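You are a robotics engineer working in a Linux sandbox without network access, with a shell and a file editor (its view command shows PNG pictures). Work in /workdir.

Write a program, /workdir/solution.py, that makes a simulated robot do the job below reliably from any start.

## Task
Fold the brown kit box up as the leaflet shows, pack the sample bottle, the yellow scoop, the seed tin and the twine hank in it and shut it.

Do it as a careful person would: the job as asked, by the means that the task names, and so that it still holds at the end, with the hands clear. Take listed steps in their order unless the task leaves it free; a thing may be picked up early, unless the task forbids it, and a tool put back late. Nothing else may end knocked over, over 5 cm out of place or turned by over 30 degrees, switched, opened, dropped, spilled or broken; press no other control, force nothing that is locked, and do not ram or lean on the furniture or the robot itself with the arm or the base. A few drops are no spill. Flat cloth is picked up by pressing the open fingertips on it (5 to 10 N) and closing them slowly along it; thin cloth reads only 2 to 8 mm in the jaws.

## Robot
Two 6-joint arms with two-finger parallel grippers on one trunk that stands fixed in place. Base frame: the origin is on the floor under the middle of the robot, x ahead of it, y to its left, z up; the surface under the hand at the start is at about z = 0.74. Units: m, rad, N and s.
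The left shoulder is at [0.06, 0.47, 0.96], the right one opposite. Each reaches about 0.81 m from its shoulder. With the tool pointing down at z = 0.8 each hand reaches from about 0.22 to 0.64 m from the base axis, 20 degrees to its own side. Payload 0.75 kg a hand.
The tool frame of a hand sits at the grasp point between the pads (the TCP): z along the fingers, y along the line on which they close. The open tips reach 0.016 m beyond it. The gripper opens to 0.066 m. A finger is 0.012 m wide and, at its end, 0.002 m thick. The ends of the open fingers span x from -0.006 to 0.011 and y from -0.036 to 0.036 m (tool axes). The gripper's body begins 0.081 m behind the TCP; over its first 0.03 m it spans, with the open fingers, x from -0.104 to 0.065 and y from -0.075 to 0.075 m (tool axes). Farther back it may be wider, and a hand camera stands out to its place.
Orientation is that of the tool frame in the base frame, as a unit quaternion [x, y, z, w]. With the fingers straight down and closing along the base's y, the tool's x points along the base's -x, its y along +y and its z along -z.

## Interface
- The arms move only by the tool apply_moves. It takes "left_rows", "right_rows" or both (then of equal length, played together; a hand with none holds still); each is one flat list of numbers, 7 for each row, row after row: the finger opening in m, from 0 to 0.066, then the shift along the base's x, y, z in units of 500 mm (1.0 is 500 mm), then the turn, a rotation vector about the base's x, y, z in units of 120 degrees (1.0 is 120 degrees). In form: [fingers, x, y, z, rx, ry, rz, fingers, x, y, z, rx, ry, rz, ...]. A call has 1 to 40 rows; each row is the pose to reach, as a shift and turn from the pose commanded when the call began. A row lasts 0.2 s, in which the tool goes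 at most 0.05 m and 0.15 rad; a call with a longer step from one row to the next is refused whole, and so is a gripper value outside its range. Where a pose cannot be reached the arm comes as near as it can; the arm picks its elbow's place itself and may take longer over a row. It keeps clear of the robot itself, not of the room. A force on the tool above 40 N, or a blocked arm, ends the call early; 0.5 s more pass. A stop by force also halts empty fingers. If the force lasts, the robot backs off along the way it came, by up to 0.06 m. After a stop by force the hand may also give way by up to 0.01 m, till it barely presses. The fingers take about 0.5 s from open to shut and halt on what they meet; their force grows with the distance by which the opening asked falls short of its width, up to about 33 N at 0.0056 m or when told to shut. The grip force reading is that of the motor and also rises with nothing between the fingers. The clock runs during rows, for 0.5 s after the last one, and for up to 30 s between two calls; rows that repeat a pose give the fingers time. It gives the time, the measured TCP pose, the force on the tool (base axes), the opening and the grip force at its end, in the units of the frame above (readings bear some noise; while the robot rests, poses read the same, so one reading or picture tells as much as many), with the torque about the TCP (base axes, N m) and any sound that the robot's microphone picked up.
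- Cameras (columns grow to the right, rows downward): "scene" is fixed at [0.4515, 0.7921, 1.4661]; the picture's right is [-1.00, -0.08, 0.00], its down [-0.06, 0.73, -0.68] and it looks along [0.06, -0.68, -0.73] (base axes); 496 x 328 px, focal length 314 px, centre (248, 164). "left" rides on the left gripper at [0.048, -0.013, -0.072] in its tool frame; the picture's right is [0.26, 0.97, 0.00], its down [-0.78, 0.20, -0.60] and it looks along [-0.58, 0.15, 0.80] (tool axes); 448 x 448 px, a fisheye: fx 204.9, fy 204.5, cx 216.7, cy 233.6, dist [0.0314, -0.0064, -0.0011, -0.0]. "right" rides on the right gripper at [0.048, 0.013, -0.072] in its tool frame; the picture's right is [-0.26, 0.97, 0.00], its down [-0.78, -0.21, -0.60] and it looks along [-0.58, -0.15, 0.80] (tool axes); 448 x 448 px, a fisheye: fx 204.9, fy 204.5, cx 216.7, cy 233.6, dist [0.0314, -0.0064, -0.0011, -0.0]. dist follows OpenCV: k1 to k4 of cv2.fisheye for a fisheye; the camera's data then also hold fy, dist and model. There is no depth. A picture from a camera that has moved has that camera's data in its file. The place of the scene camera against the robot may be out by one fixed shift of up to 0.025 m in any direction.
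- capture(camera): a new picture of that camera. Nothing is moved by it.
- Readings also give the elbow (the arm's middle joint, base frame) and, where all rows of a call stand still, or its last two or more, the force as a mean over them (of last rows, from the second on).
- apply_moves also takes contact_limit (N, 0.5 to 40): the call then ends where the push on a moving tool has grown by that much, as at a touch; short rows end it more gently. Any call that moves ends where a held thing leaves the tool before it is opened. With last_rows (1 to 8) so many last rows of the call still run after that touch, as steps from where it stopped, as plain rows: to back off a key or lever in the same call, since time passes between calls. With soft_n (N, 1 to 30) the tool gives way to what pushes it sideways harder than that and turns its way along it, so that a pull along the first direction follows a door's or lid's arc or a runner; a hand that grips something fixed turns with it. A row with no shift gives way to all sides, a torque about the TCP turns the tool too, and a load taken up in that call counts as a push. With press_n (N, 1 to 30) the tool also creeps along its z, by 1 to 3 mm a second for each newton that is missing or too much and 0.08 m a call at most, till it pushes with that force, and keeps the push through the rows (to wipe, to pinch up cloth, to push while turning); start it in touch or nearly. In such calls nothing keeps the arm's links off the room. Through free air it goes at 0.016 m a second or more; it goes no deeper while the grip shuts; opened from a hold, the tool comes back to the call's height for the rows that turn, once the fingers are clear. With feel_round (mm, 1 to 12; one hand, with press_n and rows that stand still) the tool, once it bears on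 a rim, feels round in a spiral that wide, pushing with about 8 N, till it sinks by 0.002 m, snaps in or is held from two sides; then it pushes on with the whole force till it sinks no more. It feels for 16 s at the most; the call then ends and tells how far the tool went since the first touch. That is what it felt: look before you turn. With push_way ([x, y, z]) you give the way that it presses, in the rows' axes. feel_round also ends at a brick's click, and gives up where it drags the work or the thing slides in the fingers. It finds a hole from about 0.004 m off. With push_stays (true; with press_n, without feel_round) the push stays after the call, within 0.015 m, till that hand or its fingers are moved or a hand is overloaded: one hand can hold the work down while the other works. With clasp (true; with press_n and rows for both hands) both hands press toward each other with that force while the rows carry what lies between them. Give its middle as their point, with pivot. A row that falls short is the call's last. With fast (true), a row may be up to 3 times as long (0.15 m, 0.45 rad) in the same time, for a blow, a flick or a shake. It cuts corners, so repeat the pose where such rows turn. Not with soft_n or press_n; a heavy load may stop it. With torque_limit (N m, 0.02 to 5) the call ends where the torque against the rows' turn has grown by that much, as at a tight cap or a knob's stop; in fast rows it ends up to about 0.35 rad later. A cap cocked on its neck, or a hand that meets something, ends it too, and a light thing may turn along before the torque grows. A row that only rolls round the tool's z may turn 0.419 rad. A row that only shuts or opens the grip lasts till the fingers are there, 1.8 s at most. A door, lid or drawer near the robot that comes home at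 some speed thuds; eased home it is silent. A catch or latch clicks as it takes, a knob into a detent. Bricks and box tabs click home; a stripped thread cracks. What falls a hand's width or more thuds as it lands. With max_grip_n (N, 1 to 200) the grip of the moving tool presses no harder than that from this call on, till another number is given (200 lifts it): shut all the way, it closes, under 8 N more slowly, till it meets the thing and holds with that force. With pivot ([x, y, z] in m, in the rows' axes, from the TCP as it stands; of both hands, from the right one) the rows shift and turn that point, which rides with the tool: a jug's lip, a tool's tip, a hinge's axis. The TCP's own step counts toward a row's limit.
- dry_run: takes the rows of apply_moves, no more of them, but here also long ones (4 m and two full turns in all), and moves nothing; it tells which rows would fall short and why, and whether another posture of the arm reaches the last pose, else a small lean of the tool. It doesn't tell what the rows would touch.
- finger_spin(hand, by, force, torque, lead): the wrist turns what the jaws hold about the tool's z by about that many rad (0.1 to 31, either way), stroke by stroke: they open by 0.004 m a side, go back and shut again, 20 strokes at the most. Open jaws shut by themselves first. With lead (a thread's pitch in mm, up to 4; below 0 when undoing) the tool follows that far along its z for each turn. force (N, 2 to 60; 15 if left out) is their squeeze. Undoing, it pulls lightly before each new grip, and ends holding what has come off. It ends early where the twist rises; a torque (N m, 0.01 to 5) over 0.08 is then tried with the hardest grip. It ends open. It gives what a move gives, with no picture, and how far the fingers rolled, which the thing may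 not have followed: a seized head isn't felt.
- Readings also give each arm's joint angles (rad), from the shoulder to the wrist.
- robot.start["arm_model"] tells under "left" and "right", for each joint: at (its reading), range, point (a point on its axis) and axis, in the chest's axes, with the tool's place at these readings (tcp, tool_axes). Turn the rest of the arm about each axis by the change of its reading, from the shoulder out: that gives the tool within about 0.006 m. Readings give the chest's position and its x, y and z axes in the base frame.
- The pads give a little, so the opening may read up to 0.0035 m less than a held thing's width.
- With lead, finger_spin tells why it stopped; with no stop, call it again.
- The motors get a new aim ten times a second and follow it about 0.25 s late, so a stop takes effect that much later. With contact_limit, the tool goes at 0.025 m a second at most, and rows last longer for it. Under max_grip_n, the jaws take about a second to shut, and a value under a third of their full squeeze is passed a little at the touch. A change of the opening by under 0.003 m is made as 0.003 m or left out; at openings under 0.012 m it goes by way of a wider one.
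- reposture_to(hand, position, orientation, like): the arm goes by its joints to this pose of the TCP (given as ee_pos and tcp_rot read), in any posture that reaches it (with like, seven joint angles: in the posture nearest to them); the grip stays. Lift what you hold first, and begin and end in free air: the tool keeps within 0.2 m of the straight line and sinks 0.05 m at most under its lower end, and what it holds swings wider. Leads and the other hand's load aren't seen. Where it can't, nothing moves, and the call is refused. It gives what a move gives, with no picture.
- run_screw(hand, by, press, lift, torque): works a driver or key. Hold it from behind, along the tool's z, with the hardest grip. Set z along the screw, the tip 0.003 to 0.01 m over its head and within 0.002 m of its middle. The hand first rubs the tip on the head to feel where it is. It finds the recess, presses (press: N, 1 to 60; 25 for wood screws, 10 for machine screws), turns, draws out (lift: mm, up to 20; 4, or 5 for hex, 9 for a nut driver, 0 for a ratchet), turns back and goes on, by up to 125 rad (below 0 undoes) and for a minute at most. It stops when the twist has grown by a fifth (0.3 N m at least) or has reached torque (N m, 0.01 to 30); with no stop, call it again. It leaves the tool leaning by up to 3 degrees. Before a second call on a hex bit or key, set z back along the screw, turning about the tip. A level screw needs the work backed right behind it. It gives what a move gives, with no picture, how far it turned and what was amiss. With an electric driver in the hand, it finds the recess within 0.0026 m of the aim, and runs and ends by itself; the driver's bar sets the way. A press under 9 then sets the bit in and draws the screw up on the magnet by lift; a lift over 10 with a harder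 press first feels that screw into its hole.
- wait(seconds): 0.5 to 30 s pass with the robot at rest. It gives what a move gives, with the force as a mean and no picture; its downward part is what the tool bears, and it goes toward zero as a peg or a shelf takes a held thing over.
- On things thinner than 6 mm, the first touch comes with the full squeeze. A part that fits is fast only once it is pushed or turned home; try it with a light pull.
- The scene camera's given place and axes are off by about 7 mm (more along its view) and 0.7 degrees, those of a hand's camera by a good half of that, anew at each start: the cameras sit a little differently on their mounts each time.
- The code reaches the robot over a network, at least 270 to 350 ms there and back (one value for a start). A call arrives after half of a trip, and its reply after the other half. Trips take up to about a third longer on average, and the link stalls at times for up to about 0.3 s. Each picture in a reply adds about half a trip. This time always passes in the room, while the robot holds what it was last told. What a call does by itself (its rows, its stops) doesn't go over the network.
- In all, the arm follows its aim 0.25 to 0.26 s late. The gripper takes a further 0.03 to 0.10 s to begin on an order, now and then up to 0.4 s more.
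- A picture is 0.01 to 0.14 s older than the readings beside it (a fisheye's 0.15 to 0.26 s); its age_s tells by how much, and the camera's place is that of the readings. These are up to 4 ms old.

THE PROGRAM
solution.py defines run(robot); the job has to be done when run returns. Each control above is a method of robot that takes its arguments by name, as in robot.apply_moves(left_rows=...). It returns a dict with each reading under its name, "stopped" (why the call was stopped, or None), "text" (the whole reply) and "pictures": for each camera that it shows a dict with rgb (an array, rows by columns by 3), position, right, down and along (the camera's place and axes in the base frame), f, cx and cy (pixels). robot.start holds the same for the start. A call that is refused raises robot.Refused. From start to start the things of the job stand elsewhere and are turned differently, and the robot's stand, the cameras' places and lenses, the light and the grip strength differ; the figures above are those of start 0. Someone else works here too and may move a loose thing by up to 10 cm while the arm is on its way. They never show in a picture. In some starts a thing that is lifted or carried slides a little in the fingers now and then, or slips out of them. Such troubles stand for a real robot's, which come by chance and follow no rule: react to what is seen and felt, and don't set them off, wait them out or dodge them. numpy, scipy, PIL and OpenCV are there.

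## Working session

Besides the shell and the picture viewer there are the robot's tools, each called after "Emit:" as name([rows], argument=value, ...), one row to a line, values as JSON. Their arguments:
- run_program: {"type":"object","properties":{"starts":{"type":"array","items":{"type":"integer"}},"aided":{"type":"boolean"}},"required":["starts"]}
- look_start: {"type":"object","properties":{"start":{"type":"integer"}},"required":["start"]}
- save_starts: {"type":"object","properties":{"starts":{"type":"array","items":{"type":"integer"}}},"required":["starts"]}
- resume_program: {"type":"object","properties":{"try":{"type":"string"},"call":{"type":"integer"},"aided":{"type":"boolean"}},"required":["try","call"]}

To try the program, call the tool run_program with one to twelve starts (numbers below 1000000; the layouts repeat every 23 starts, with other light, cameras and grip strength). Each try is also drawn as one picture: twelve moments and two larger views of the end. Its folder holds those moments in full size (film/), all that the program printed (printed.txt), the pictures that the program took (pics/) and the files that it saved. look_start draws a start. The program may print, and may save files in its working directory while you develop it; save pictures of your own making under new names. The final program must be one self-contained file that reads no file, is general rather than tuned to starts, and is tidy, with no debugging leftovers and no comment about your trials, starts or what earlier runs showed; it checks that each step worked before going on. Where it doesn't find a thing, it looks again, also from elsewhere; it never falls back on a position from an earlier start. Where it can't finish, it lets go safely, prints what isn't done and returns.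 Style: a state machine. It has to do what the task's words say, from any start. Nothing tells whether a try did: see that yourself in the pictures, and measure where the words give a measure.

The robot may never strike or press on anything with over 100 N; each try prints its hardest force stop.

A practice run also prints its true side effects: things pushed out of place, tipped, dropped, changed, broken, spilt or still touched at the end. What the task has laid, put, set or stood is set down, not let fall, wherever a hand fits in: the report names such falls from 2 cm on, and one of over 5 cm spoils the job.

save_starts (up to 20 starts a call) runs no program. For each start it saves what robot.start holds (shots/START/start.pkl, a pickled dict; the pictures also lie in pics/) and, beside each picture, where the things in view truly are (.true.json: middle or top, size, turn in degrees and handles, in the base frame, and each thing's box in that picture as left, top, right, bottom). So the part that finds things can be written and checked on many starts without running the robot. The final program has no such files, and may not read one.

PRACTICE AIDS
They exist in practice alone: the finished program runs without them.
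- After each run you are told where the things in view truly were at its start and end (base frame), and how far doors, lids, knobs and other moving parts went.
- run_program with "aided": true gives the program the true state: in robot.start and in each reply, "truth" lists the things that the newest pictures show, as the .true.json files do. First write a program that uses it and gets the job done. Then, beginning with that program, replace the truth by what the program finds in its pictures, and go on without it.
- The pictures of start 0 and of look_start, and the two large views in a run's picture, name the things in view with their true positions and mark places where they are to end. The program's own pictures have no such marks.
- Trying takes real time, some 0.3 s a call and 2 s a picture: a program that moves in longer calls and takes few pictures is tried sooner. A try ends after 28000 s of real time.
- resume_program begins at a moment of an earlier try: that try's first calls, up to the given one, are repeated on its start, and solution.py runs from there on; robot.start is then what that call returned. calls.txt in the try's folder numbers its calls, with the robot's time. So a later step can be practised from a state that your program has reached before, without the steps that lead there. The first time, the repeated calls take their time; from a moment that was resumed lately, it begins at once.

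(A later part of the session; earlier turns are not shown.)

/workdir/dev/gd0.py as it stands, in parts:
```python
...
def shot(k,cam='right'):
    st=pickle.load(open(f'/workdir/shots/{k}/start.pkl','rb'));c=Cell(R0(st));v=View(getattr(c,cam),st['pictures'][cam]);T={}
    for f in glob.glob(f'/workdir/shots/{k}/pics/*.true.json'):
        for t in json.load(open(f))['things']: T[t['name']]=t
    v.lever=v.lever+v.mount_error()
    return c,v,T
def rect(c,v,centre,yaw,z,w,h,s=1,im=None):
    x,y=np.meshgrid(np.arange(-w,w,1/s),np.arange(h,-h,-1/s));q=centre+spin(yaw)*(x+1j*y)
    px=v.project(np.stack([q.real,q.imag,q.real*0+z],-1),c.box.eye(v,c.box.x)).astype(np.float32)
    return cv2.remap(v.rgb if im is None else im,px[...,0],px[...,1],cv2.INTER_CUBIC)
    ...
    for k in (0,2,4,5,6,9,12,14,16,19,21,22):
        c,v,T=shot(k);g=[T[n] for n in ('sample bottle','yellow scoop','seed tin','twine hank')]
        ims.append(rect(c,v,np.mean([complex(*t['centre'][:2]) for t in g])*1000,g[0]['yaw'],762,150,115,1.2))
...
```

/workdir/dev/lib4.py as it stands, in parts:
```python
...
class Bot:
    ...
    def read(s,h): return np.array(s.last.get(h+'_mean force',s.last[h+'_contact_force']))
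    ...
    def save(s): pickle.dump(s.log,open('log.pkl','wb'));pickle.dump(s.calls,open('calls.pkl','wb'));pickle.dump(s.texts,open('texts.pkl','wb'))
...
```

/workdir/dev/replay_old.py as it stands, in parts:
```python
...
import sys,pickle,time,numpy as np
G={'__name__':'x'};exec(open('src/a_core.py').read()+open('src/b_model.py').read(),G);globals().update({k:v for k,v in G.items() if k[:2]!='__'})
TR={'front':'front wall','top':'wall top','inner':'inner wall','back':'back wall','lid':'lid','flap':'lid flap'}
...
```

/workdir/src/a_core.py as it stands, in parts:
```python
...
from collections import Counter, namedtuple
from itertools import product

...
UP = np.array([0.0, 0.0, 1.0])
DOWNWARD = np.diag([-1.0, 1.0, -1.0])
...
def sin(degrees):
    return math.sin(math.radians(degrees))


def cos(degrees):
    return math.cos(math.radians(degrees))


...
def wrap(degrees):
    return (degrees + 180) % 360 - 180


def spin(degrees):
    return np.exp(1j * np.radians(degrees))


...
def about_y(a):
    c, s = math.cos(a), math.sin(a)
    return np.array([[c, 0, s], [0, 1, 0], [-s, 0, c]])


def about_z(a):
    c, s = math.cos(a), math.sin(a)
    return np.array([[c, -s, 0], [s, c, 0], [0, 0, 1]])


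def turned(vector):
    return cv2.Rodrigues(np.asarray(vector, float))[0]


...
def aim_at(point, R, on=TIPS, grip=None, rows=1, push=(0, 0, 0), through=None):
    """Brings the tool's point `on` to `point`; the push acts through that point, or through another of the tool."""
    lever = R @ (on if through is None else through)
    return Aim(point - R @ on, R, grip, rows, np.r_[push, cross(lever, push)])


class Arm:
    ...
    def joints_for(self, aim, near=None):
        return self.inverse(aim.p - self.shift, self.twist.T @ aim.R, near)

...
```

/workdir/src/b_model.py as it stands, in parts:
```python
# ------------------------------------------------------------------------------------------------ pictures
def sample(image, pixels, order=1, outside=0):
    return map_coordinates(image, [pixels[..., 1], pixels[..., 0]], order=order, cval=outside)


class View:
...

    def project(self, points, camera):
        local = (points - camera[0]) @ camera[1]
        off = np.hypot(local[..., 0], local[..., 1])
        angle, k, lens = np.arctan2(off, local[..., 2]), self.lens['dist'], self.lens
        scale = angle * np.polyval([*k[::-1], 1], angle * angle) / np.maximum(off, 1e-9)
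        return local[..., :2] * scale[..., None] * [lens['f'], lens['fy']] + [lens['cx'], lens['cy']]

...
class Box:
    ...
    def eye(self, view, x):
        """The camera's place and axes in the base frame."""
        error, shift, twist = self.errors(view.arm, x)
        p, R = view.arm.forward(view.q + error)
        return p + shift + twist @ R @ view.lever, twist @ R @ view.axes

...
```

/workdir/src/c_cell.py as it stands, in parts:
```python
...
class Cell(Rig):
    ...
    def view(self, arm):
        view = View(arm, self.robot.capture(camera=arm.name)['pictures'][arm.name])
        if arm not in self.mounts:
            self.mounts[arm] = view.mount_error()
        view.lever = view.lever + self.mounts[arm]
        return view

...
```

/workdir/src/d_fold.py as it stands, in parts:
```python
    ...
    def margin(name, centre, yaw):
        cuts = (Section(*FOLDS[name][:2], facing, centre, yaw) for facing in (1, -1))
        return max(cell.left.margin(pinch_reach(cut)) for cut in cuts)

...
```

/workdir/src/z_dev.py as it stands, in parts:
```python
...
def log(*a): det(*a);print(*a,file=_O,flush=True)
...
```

View /workdir/v/a.png

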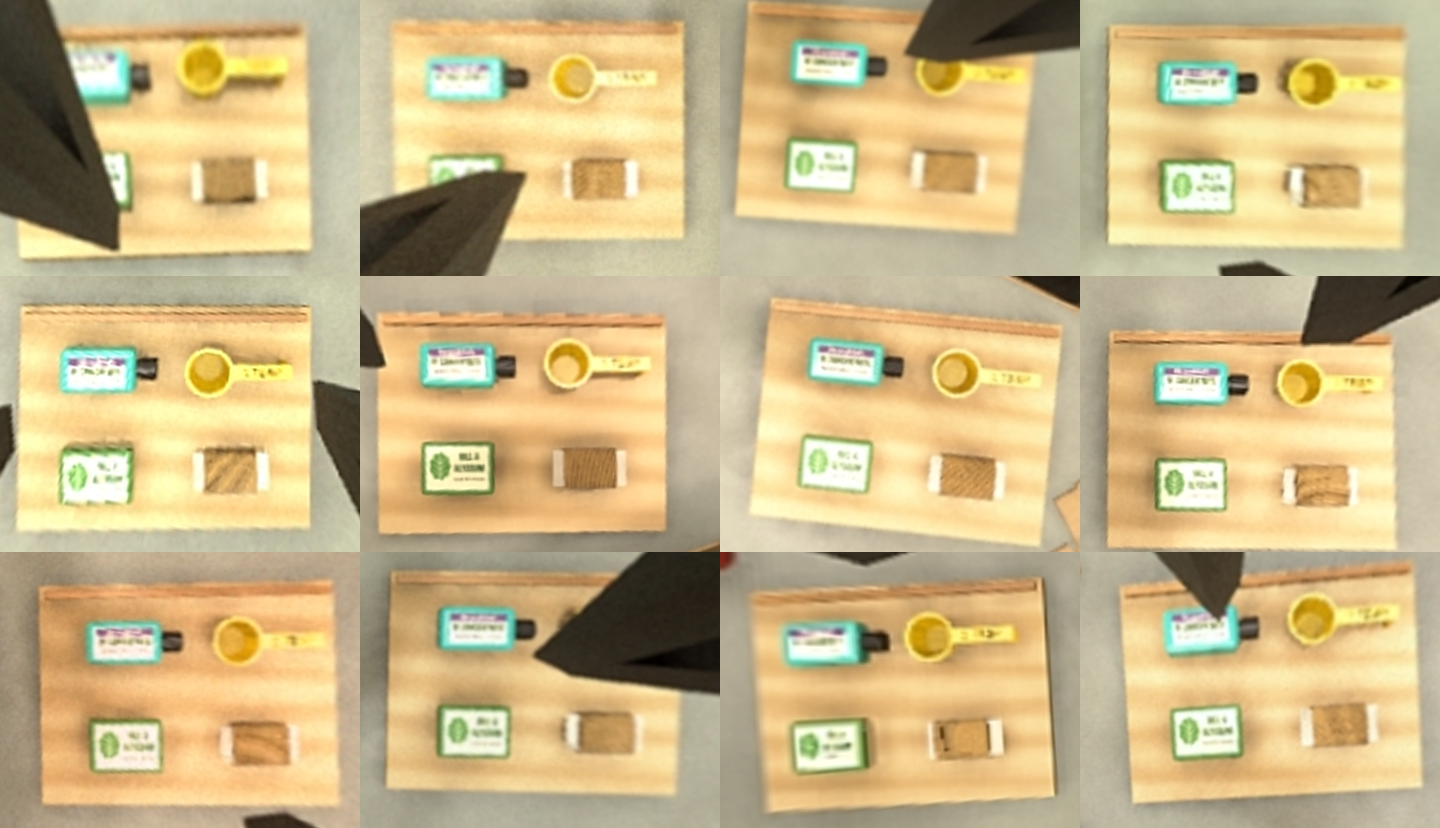

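```bash
cd /workdir; cat > dev/gd1.py <<'E'
from gd0 import *
ims=[]
for k in range(23):
    c,v,T=shot(k);im=rect(c,v,480-200j,0,745,340,400,0.3)
    c2,v2,_=shot(k,'left');im2=rect(c2,v2,480-200j,0,745,340,400,0.3)
    hid=(rect(c,v,480-200j,0,745,340,400,0.3,v.hidden)>0)|(im.sum(2)==0);im[hid]=im2[hid]
    cv2.putText(im,str(k),(2,12),0,0.45,(255,0,0),1);cv2.circle(im,(int((380-140)*.3),int(200*.3)),3,(255,0,255),-1);ims.append(im)
ims.append(ims[0]*0)
cv2.imwrite('/workdir/v/a.png',np.vstack([np.hstack(ims[i:i+8]) for i in (0,8,16)])[...,::-1])
E
cd dev; python gd1.py
cat > gd2.py <<'E'
from gd0 import *
def opts(arm,c,yaw,maxlean,skews,rolls):
    best=None
    for lean,facing,skew,roll in product(range(-maxlean,maxlean+1,5),(0,180),skews,rolls):
        cost=abs(lean)+1.5*abs(skew)+3*abs(roll)
        if best and cost>=best[0]: continue
        R=about_z(math.radians(yaw+facing+skew))@about_y(math.radians(lean))@turned([math.radians(roll),0,0])@DOWNWARD
        p=np.array([c.real,c.imag,755.])
        if arm.margin([aim_at(p+UP*60,R),aim_at(p,R)])>0.08 and abs(arm.joints_for(aim_at(p,R))[5])<2.2: best=(cost,lean,skew,roll)
    return best and best[1:]
for k in range(23):
    c,v,T=shot(k);out=[]
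    for n,dx in (('sample bottle',-8),('yellow scoop',-24),('seed tin',0),('twine hank',0)):
        t=T[n];p=complex(*t['centre'][:2])*1000+spin(t['yaw'])*dx
        l=opts(c.left,p,t['yaw'],25,(0,),(0,));out.append(f'L{l[0]}' if l else 'R'+str(opts(c.right,p,t['yaw'],45,(0,10,-10,20,-20,30,-30),(0,8,-8))).replace(' ',''))
    print(k,*out)
E
python gd2.py
```

```text
0 R(-40,-20,0) R(-25,0,0) L-25 R(0,0,0)
1 R(-5,0,0) R(0,0,0) R(0,0,0) R(0,0,0)
2 R(0,0,0) R(0,0,0) R(0,0,0) R(0,0,0)
3 L-20 R(-25,0,0) R(0,0,0) R(-15,0,0)
4 L0 L10 R(0,0,0) R(0,0,0)
5 R(0,0,0) R(0,0,0) R(0,0,0) R(0,0,0)
6 R(0,0,0) R(0,0,0) R(0,0,0) R(0,0,0)
7 R(0,0,0) R(0,0,0) R(0,0,0) R(0,0,0)
8 R(0,0,0) R(0,0,0) R(0,0,0) R(0,0,0)
9 R(0,0,0) R(0,0,0) L-5 R(0,0,0)
10 L0 L0 L0 L-15
11 R(-15,0,0) R(0,0,0) R(-30,0,0) L0
12 R(0,0,0) R(0,0,0) R(0,0,0) R(0,0,0)
13 L-10 R(-45,30,0) R(0,0,0) R(-30,0,0)
14 L0 L-15 R(0,0,0) R(0,0,0)
15 R(0,0,0) R(0,0,0) R(0,0,0) R(0,0,0)
16 R(0,0,0) R(0,0,0) R(0,0,0) R(0,0,0)
17 R(-45,-10,0) R(-15,0,0) R(-25,0,0) R(0,0,0)
18 R(0,0,0) R(0,0,0) R(0,0,0) R(0,0,0)
19 R(0,0,0) R(-5,0,0) R(0,0,0) R(-10,0,0)
20 R(0,0,0) R(0,0,0) R(0,0,0) R(0,0,0)
21 R(0,0,0) R(0,0,0) R(0,0,0) R(0,0,0)
22 R(0,0,0) R(0,0,0) R(0,0,0) R(0,0,0)
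```

View /workdir/v/a.png

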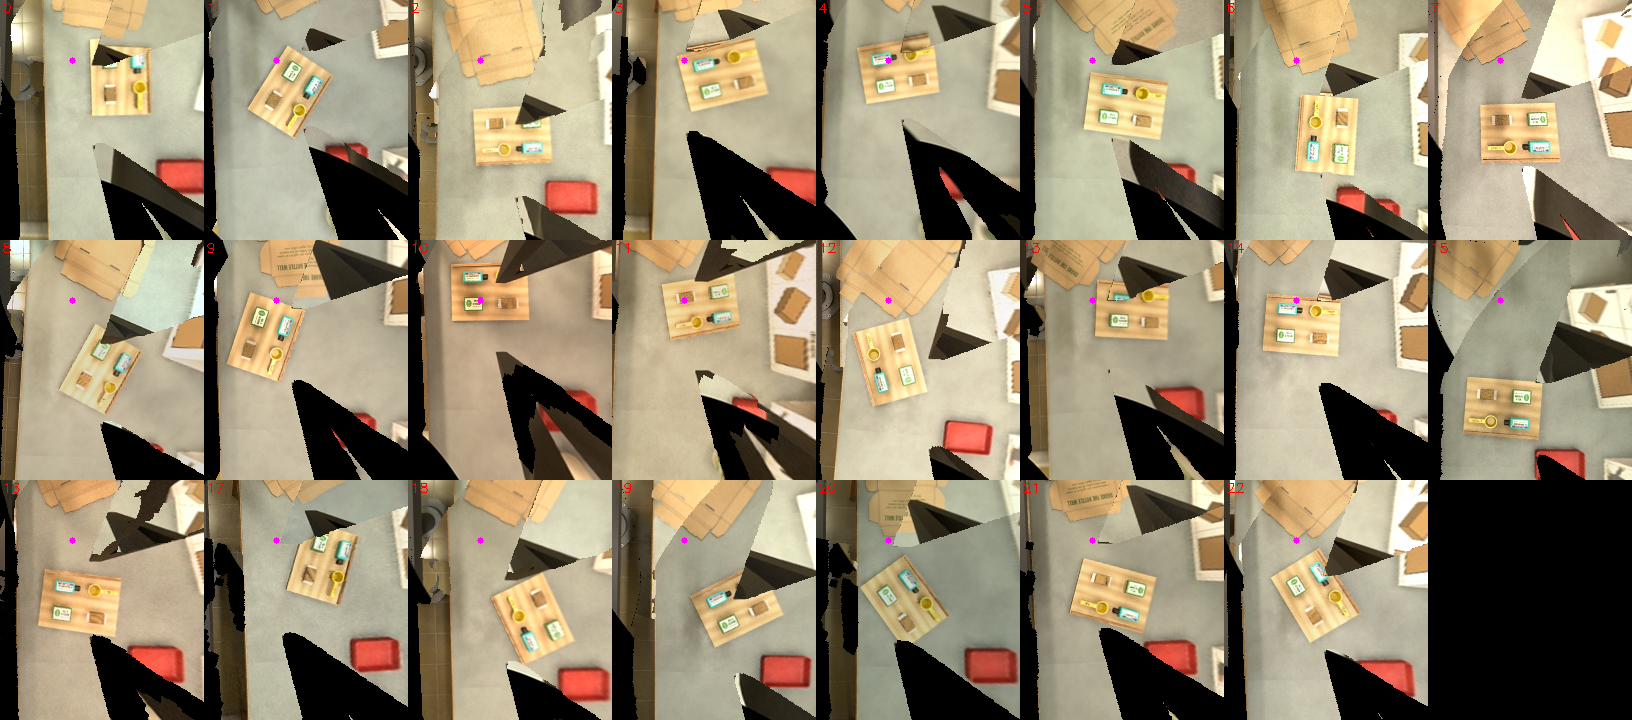

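```bash
cd /workdir/dev; cat > gd3.py <<'E'
from gd0 import *
N=('sample bottle','yellow scoop','seed tin','twine hank');S=2;rows=[]
shots=[shot(k) for k in (9,12,14,16,20,21,22,2,7,15,6)]
for n in N:
    ref=None;acc=[]
    for c,v,T in shots:
        t=T[n];p=complex(*t['centre'][:2])*1000
        if ref is None:
            big=rect(c,v,p,t['yaw'],768,85,65,S);ref=big[60:-60,60:-60];acc.append(ref);continue
        best=(-1,)
        for dy in range(-6,7,1):
            big=rect(c,v,p,t['yaw']+dy,768,85,65,S);r=cv2.matchTemplate(big,ref,cv2.TM_CCOEFF_NORMED);j,i=cv2.minMaxLoc(r)[3]
            if r.max()>best[0]: best=(r.max(),big[i:i+ref.shape[0],j:j+ref.shape[1]])
        if best[0]>0.7: acc.append(best[1])
    m=np.median(acc,0).astype(np.uint8);im=cv2.resize(m,None,fx=3,fy=3,interpolation=cv2.INTER_CUBIC);np.save(f'/tmp/{n[:3]}.npy',m)
    for x in range(-50,51,10): cv2.line(im,(330+6*x,0),(330+6*x,10),(0,0,0));cv2.putText(im,str(x),(320+6*x,22),0,0.4,(0,0,0))
    for y in range(-30,31,10): cv2.line(im,(0,210-6*y),(10,210-6*y),(0,0,0));cv2.putText(im,str(y),(12,214-6*y),0,0.4,(0,0,0))
    rows.append(im);print(n,len(acc))
cv2.imwrite('/workdir/v/a.png',np.vstack([np.hstack(rows[:2]),np.hstack(rows[2:])])[...,::-1])
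E
python gd3.py
```

```text
sample bottle 11
yellow scoop 4
seed tin 7
twine hank 10
```

View /workdir/v/a.png

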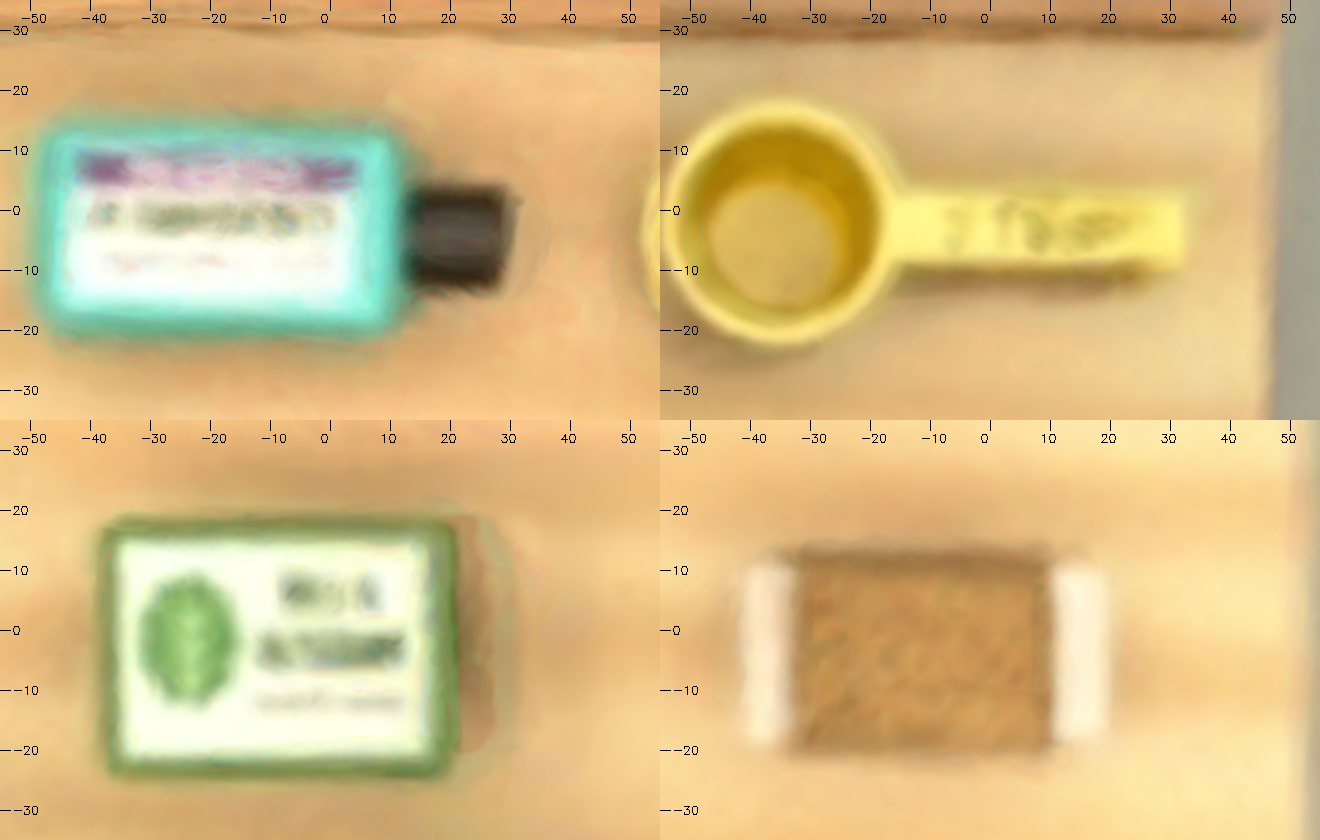

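```bash
cd /workdir; cat > src/f_goods.py <<'E'


# ------------------------------------------------------------------------------------------------ the goods
Place = namedtuple('Place', 'centre yaw floor')
WOOD, GREY, WHITE = (228, 186, 128), (168, 166, 150), (245, 245, 232)


def slab(x0, x1, y0, y1):
    return np.array([x0 + 1j * y0, x1 + 1j * y0, x1 + 1j * y1, x0 + 1j * y1])


def oval(x, y, rx, ry):
    return np.array([x + rx * cos(a) + 1j * (y + ry * sin(a)) for a in range(0, 360, 15)])


def tones(rgb):
    """Warmth, greenness and lightness, such that a colour cast only adds to them."""
    logs = np.log(np.asarray(rgb, np.float32) + 25)
    return logs @ np.float32([[1, -0.8, 0.4], [0, 1.6, 0.4], [-1, -0.8, 0.4]])


class Thing:
    """How a thing looks, as coloured prisms (outline, from and to what height, colour), and the means to find it."""

    def __init__(self, length, width, height, parts, grip=0, slot=None):
        self.length, self.width, self.height, self.parts = length, width, height, parts
        self.grip, self.slot = grip, slot  # where along it the jaws take it, and its place in the box

    def painted(self, ground, slope, scale):
        """Its top view; what lies below its top is shifted as by a camera that looks along the slope."""
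        half = np.round((np.array([self.length, self.width]) * 0.55 + 6) * scale).astype(int)
        picture = np.full((6 * half[1] + 3, 6 * half[0] + 3, 3), ground, np.uint8)
        for outline, low, high, colour in self.parts:
            for z, shade in [(z, 0.8) for z in np.arange(low, high, 3)] + [(high, 1)]:
                points = (outline + slope * (z - self.height)) * scale * 3 + complex(*(3 * half + 1))
                cv2.fillConvexPoly(picture, np.int32(np.c_[points.real, points.imag] * 16),
                                   [c * shade for c in colour], shift=4)
        return cv2.GaussianBlur(tones(picture), (0, 0), 3)[1::3, 1::3]

    def match(self, view, eye, place, reach, scale):
        """Lays the painting over the picture as it would look from above; gives the best likeness and its place."""
        z, turn = place.floor + self.height, spin(place.yaw)
        slope = (place.centre - complex(*eye[0][:2])) / turn / max(eye[0][2] - z, 40) * (reach < 60)
        paintings = [self.painted(ground, slope, scale) for ground in (WOOD, GREY)]
        (h, w), room = paintings[0].shape[:2], int(reach * scale)
        x, y = (np.arange(-(n // 2) - room, n // 2 + room + 1) / scale for n in (w, h))
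        flat = place.centre + turn * (x + 1j * y[:, None])
        pixels = view.project(np.dstack([flat.real, flat.imag, np.full(flat.shape, z)]), eye).astype(np.float32)
        plan = cv2.remap(view.rgb, pixels[..., 0], pixels[..., 1], cv2.INTER_LINEAR, borderValue=GREY)
        plan = cv2.GaussianBlur(tones(plan), (0, 0), 0.8)
        spread = (cv2.blur(plan * plan, (w, h)) - cv2.blur(plan, (w, h)) ** 2).sum(2)[h // 2:-(h // 2), w // 2:-(w // 2)]
        likeness = np.max([2 * cv2.matchTemplate(plan, painting, cv2.TM_CCOEFF) / (w * h)
                           / (spread + painting.var((0, 1)).sum()) for painting in paintings], 0)
        i, j = np.unravel_index(likeness.argmax(), likeness.shape)
        return likeness[i, j], place._replace(centre=flat[i + h // 2, j + w // 2])

    def find(self, view, eye, near, reach, turn=180):
        """The likeness and place of the best match within reach and turn of a place."""
        scale, found = 34 / self.length, []
        rough = sorted((self.match(view, eye, near._replace(yaw=near.yaw + t), reach, scale)
                        for t in np.arange(-turn, turn + 1, 12)), key=lambda match: -match[0])
        starts = [rough[0][1]] + [place for _, place in rough if abs(place.centre - rough[0][1].centre) > 25
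                                  or abs(wrap(place.yaw - rough[0][1].yaw)) > 30][:2]
        for place in starts:
            for step in (8, 4, 2, 1):
                likeness, place = max((self.match(view, eye, place._replace(yaw=place.yaw + t), self.length / 9, scale * 3)
                                       for t in (-step, 0, step)), key=lambda match: match[0])
            found.append((likeness, place))
        return max(found, key=lambda match: match[0])


BOARD = Thing(250, 190, 0, [(slab(-125, 125, -95, 95), 0, 0, WOOD), (slab(-125, 125, 87, 95), 0, 0, (205, 150, 95))])
GOODS = {
    'sample bottle': Thing(79, 36, 19, [
        (slab(21, 39.5, -8.5, 8.5), 4, 15, (55, 48, 42)), (slab(-39.5, 21.5, -17.5, 17.5), 3, 16, (115, 220, 190)),
        (slab(-33.5, 15.5, -12, 12), 19, 19, WHITE), (slab(-33.5, 14, 6.5, 12), 19, 19, (185, 145, 190)),
        (slab(-31, 13, -0.5, 4), 19, 19, (185, 195, 175))], -8, -38 - 23j),
    'yellow scoop': Thing(88, 40, 19, [
        (oval(-24, 0, 16, 16), 0, 10, (235, 200, 60)), (oval(-24, 0, 20, 20), 16, 19, (248, 228, 105)),
        (slab(-6, 44, -6.5, 6.5), 17, 19, (248, 228, 105)), (oval(-24, 0, 17, 17), 19, 19, (200, 160, 30)),
        (oval(-24, 0, 10, 10), 8, 8, (215, 180, 75))], -24, 36 + 27j),
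    'seed tin': Thing(60, 44, 18, [
        (slab(-30, 30, -22, 22), 0, 18, (115, 155, 80)), (slab(-26, 26, -18, 18), 18, 18, WHITE),
        (oval(-15, 1, 8, 11), 18, 18, (135, 185, 100)), (slab(-3, 21, -3, 2), 18, 18, (165, 180, 145)),
        (slab(1, 17, 6, 12), 18, 18, (185, 195, 165))], 0, -51 + 27j),
    'twine hank': Thing(62, 35, 18, [
        (slab(-31, 31, -15, 15), 9, 9, (248, 232, 208)), (slab(-22, 22, -17, 17), 4, 15, (192, 143, 82))], 0, 47 - 23j)}
E
cd dev; cat > gd4.py <<'E'
from gd0 import *
import time
for k in range(23):
    c,v,T=shot(k);eye=c.box.eye(v,c.box.x);t0=time.time();out=[]
    g=[T[n] for n in GOODS];m=np.mean([complex(*t['centre'][:2]) for t in g])*1000
    s,p=BOARD.find(v,eye,Place(450-170j,0,750),240,96);d=p.centre-m;out.append(f'B{s:.2f} {d.real:.0f},{d.imag:.0f},{wrap(2*(p.yaw-g[0]["yaw"]))/2:.0f}')
    for n,th in GOODS.items():
        s,p=th.find(v,eye,Place(m,0,750),170);t=T[n];d=p.centre-complex(*t['centre'][:2])*1000;out.append(f'{s:.2f} {d.real:.0f},{d.imag:.0f},{wrap(p.yaw-t["yaw"]):.0f}')
    print(k,*out,f'{time.time()-t0:.1f}s',sep=' | ')
E
python gd4.py
```

```text
0 | B0.28 -7,-50,88 | 0.41 -120,-231,7 | 0.81 9,13,-3 | 0.40 97,3,-159 | 0.90 9,11,-179 | 5.2s
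1 | B0.38 -17,2,2 | 0.77 -16,1,0 | 0.81 -13,1,1 | 0.78 -16,-3,2 | 0.88 -11,-5,-178 | 4.4s
2 | B0.33 -43,276,47 | 0.84 6,-7,0 | 0.76 36,16,-114 | 0.53 7,-94,-4 | 0.83 4,-8,0 | 4.1s
3 | B0.30 11,-4,-2 | 0.86 13,2,-2 | 0.85 14,0,-2 | 0.75 10,1,-3 | 0.81 20,-1,-180 | 4.1s
4 | B0.34 -128,-338,74 | 0.85 -5,18,-3 | 0.49 -13,-90,-135 | 0.79 -12,19,-4 | 0.74 -11,12,177 | 4.3s
5 | B0.34 3,-0,0 | 0.88 7,3,0 | 0.84 8,3,1 | 0.77 5,2,0 | 0.81 11,0,179 | 4.2s
6 | B0.31 5,-15,0 | 0.86 5,-10,1 | 0.85 4,-9,1 | 0.79 6,-12,0 | 0.89 6,-10,-178 | 4.1s
7 | B0.32 14,-29,-2 | 0.86 14,-31,-1 | 0.79 44,-4,-118 | 0.81 10,-29,-2 | 0.73 11,-26,178 | 4.1s
8 | B0.29 -61,419,-18 | 0.70 -23,2,-6 | 0.76 -37,10,-7 | 0.52 56,-37,-4 | 0.85 -24,11,177 | 3.9s
9 | B0.37 -2,14,-1 | 0.85 2,11,0 | 0.75 0,11,-3 | 0.83 1,10,0 | 0.81 1,9,-179 | 4.7s
10 | B0.29 6,-70,4 | 0.80 2,-6,2 | 0.47 23,-72,30 | 0.80 7,-5,2 | 0.79 10,-1,5 | 4.7s
11 | B0.35 -182,-304,75 | 0.79 -31,7,-4 | 0.79 -34,14,-5 | 0.69 -26,6,-3 | 0.83 -22,12,-4 | 4.6s
12 | B0.40 5,8,-6 | 0.91 -4,12,-6 | 0.82 5,15,-4 | 0.76 -3,4,-6 | 0.84 7,9,-4 | 4.2s
13 | B0.24 -29,-82,-4 | 0.43 -25,-93,179 | 0.70 -22,-10,4 | 0.78 -10,-10,2 | 0.68 -9,-6,3 | 4.1s
14 | B0.33 -6,-24,-1 | 0.84 -1,-17,-1 | 0.84 -4,-18,0 | 0.83 -1,-16,-1 | 0.78 1,-16,1 | 4.2s
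15 | B0.40 6,-2,-1 | 0.87 4,-3,0 | 0.75 2,-2,0 | 0.82 3,-3,-1 | 0.85 3,-4,-180 | 4.1s
16 | B0.39 9,-6,2 | 0.87 11,-4,1 | 0.87 12,-2,3 | 0.80 12,-5,0 | 0.82 17,-5,2 | 4.7s
17 | B0.23 -21,-66,86 | 0.75 -24,5,3 | 0.75 -21,4,-1 | 0.56 54,-26,-178 | 0.81 -16,2,-175 | 5.5s
18 | B0.28 1,6,1 | 0.80 2,8,5 | 0.85 -5,8,3 | 0.72 -1,12,1 | 0.84 -3,8,179 | 5.5s
19 | B0.21 21,-66,-10 | 0.81 -0,9,-1 | 0.48 57,-76,-45 | 0.79 -1,8,-1 | 0.79 2,10,-1 | 5.3s
20 | B0.30 -10,-15,0 | 0.79 -5,-16,0 | 0.84 -8,-16,-1 | 0.77 -4,-16,-1 | 0.80 -2,-19,-2 | 4.6s
21 | B0.38 5,2,4 | 0.84 7,0,4 | 0.89 3,-3,3 | 0.81 0,4,4 | 0.79 1,-2,3 | 4.8s
22 | B0.34 12,-7,5 | 0.69 12,-5,4 | 0.87 17,-2,3 | 0.83 13,-9,4 | 0.86 20,-7,5 | 5.3s
```

```bash
cd /workdir; python - <<'E'
p='src/f_goods.py';s=open(p).read()
a=s.index("    def painted(");b=s.index("    def find(")
s=s[:a]+'''    def painted(self, ground, slope, scale):
        """Its top view; what lies below its top is shifted as by a camera that looks along the slope."""
        half = np.round((np.array([self.length, self.width]) * 0.58 + 4) * scale).astype(int)
        picture = np.full((6 * half[1] + 3, 6 * half[0] + 3, 3), ground, np.uint8)
        for outline, low, high, colour in self.parts:
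            for z, shade in [(z, 0.8) for z in np.arange(low, high, 3)] + [(high, 1)]:
                points = (outline + slope * (z - self.height)) * scale * 3 + complex(*(3 * half + 1))
                cv2.fillConvexPoly(picture, np.int32(np.c_[points.real, points.imag] * 16),
                                   [c * shade for c in colour], shift=4)
        return picture

    def match(self, view, eye, place, reach, scale):
        """Lays the painting over the picture as it would look from above; gives the best likeness and its place."""
        z, turn = place.floor + self.height, spin(place.yaw)
        slope = (place.centre - complex(*eye[0][:2])) / turn / max(eye[0][2] - z, 40) * (reach < 60)
        paintings = [self.painted(ground, slope, scale) for ground in ((WOOD, GREY) if self.height else (GREY,))]
        shape, rim = np.uint8((paintings[-1] != GREY).any(2)), np.ones((round(self.length * scale / 2.4) | 1,) * 2)
        weight = np.float32(cv2.dilate(shape, rim) - cv2.erode(shape, rim) * (self.height == 0))[1::3, 1::3]
        (h, w), room, weight = weight.shape, int(reach * scale), weight / weight.sum()
        x, y = (np.arange(-(n // 2) - room, n // 2 + room + 1) / scale for n in (w, h))
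        flat = place.centre + turn * (x + 1j * y[:, None])
        pixels = view.project(np.dstack([flat.real, flat.imag, np.full(flat.shape, z)]), eye).astype(np.float32)
        plan = cv2.remap(view.without_fingers, pixels[..., 0], pixels[..., 1], cv2.INTER_LINEAR, borderValue=BLANK)
        plan = cv2.GaussianBlur(tones(plan), (0, 0), 0.8)
        plan -= plan.mean((0, 1))
        spread = (cv2.filter2D(plan * plan, -1, weight) - cv2.filter2D(plan, -1, weight) ** 2).sum(2)
        spread, weight, likeness = spread[h // 2:-(h // 2), w // 2:-(w // 2)], weight[..., None], -1
        for painting in paintings:
            painting = cv2.GaussianBlur(tones(painting), (0, 0), 3)[1::3, 1::3]
            painting = painting - (painting * weight).sum((0, 1))
            likeness = np.maximum(likeness, 2 * cv2.matchTemplate(plan, painting * weight, cv2.TM_CCORR)
                                  / (spread + (painting ** 2 * weight).sum()))
        i, j = np.unravel_index(likeness.argmax(), likeness.shape)
        return likeness[i, j], place._replace(centre=flat[i + h // 2, j + w // 2])

'''+s[b:]
s=s.replace("WOOD, GREY, WHITE = (228, 186, 128), (168, 166, 150), (245, 245, 232)\n","WOOD, GREY, WHITE = (228, 186, 128), (168, 166, 150), (245, 245, 232)\n")
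open(p,'w').write(s)
p='src/b_model.py';s=open(p).read()
s=s.replace('''def sample(image''','''BLANK = (195, 175, 140)  # a colour between the table's and the board's, for what a picture does not show


def sample(image''')
s=s.replace('''    def project(self''','''    @cached_property
    def without_fingers(self):
        parts = cv2.connectedComponents(self.hidden)[1]
        fingers = np.isin(parts, np.r_[parts[-1], parts[:, 0], parts[:, -1]]) & (parts > 0)
        return np.where(fingers[..., None], np.uint8(BLANK), self.rgb)

    def project(self''')
open(p,'w').write(s)
p='src/a_core.py';s=open(p).read()
s=s.replace("from itertools","from functools import cached_property\nfrom itertools")
open(p,'w').write(s)
E
cd dev; python gd4.py
```

```text
0 | B0.61 8,14,1 | 0.66 10,16,1 | 0.79 10,13,1 | 0.46 97,1,-163 | 0.91 9,11,-179 | 7.7s
1 | B0.73 -17,2,3 | 0.77 -16,1,3 | 0.81 -13,0,2 | 0.78 -16,-3,2 | 0.89 -11,-5,-178 | 8.7s
2 | B0.61 6,-6,0 | 0.83 6,-7,0 | 0.77 5,3,-26 | 0.49 6,-94,-4 | 0.83 4,-8,3 | 9.3s
3 | B0.76 11,-2,-2 | 0.84 13,2,-2 | 0.83 14,1,0 | 0.74 10,1,-3 | 0.78 19,-1,1 | 9.2s
4 | B0.70 -14,15,-4 | 0.84 -5,18,-3 | 0.64 -6,10,0 | 0.79 -12,18,-4 | 0.72 -11,12,-3 | 7.9s
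5 | B0.79 3,-0,0 | 0.86 7,3,0 | 0.81 8,3,1 | 0.77 5,2,0 | 0.79 11,0,179 | 7.6s
6 | B0.79 5,-15,0 | 0.85 5,-10,1 | 0.83 4,-9,2 | 0.80 6,-12,0 | 0.90 6,-10,2 | 7.7s
7 | B0.71 14,-29,-2 | 0.85 14,-31,-1 | 0.78 41,-3,-110 | 0.81 10,-29,-2 | 0.78 11,-26,177 | 7.6s
8 | B0.23 -48,-110,-85 | 0.71 -23,2,-6 | 0.76 -41,46,-108 | 0.46 -12,-5,-93 | 0.87 -23,10,-3 | 9.0s
9 | B0.80 -2,16,0 | 0.84 2,11,0 | 0.75 6,10,9 | 0.83 1,10,0 | 0.84 1,9,-179 | 8.1s
10 | B0.32 4,-75,1 | 0.79 2,-6,2 | 0.48 26,-88,-6 | 0.81 7,-5,2 | 0.80 9,-1,4 | 7.7s
11 | B0.28 -22,-62,-6 | 0.78 -31,7,-4 | 0.77 -34,13,-4 | 0.69 -26,6,-3 | 0.83 -22,12,176 | 8.0s
12 | B0.74 4,7,-6 | 0.90 -4,12,-6 | 0.82 5,15,-4 | 0.75 -3,4,-6 | 0.84 6,9,-4 | 7.9s
13 | B0.58 -20,-12,2 | 0.61 51,188,136 | 0.77 -23,-10,1 | 0.77 -10,-10,2 | 0.66 -9,-6,-178 | 7.7s
14 | B0.68 -5,-22,-1 | 0.82 -1,-17,-1 | 0.82 -3,-18,0 | 0.84 -1,-16,-1 | 0.79 1,-16,1 | 7.6s
15 | B0.75 6,-0,0 | 0.86 4,-3,0 | 0.74 2,-2,0 | 0.82 3,-3,-1 | 0.87 3,-4,-180 | 8.0s
16 | B0.69 9,-5,2 | 0.85 11,-4,1 | 0.86 12,-2,3 | 0.80 12,-5,0 | 0.82 17,-5,-178 | 8.3s
17 | B0.54 -27,9,3 | 0.77 -25,5,4 | 0.72 -21,4,2 | 0.63 -23,1,4 | 0.80 -16,2,-175 | 8.2s
18 | B0.63 2,2,-3 | 0.79 2,8,5 | 0.83 -5,8,3 | 0.72 -1,12,2 | 0.84 -3,8,179 | 8.8s
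19 | B0.69 -4,6,-1 | 0.87 0,9,-1 | 0.47 46,-47,33 | 0.78 -1,8,-1 | 0.77 2,9,179 | 8.3s
20 | B0.67 -10,-17,-1 | 0.77 -5,-16,0 | 0.83 -8,-16,-2 | 0.76 -4,-16,-1 | 0.79 -2,-19,178 | 8.5s
21 | B0.74 5,2,3 | 0.83 7,0,4 | 0.87 3,-3,3 | 0.81 0,4,3 | 0.78 1,-2,-177 | 8.9s
22 | B0.79 13,-6,4 | 0.77 13,-4,6 | 0.86 17,-2,3 | 0.82 13,-9,4 | 0.86 20,-7,-175 | 8.9s
```

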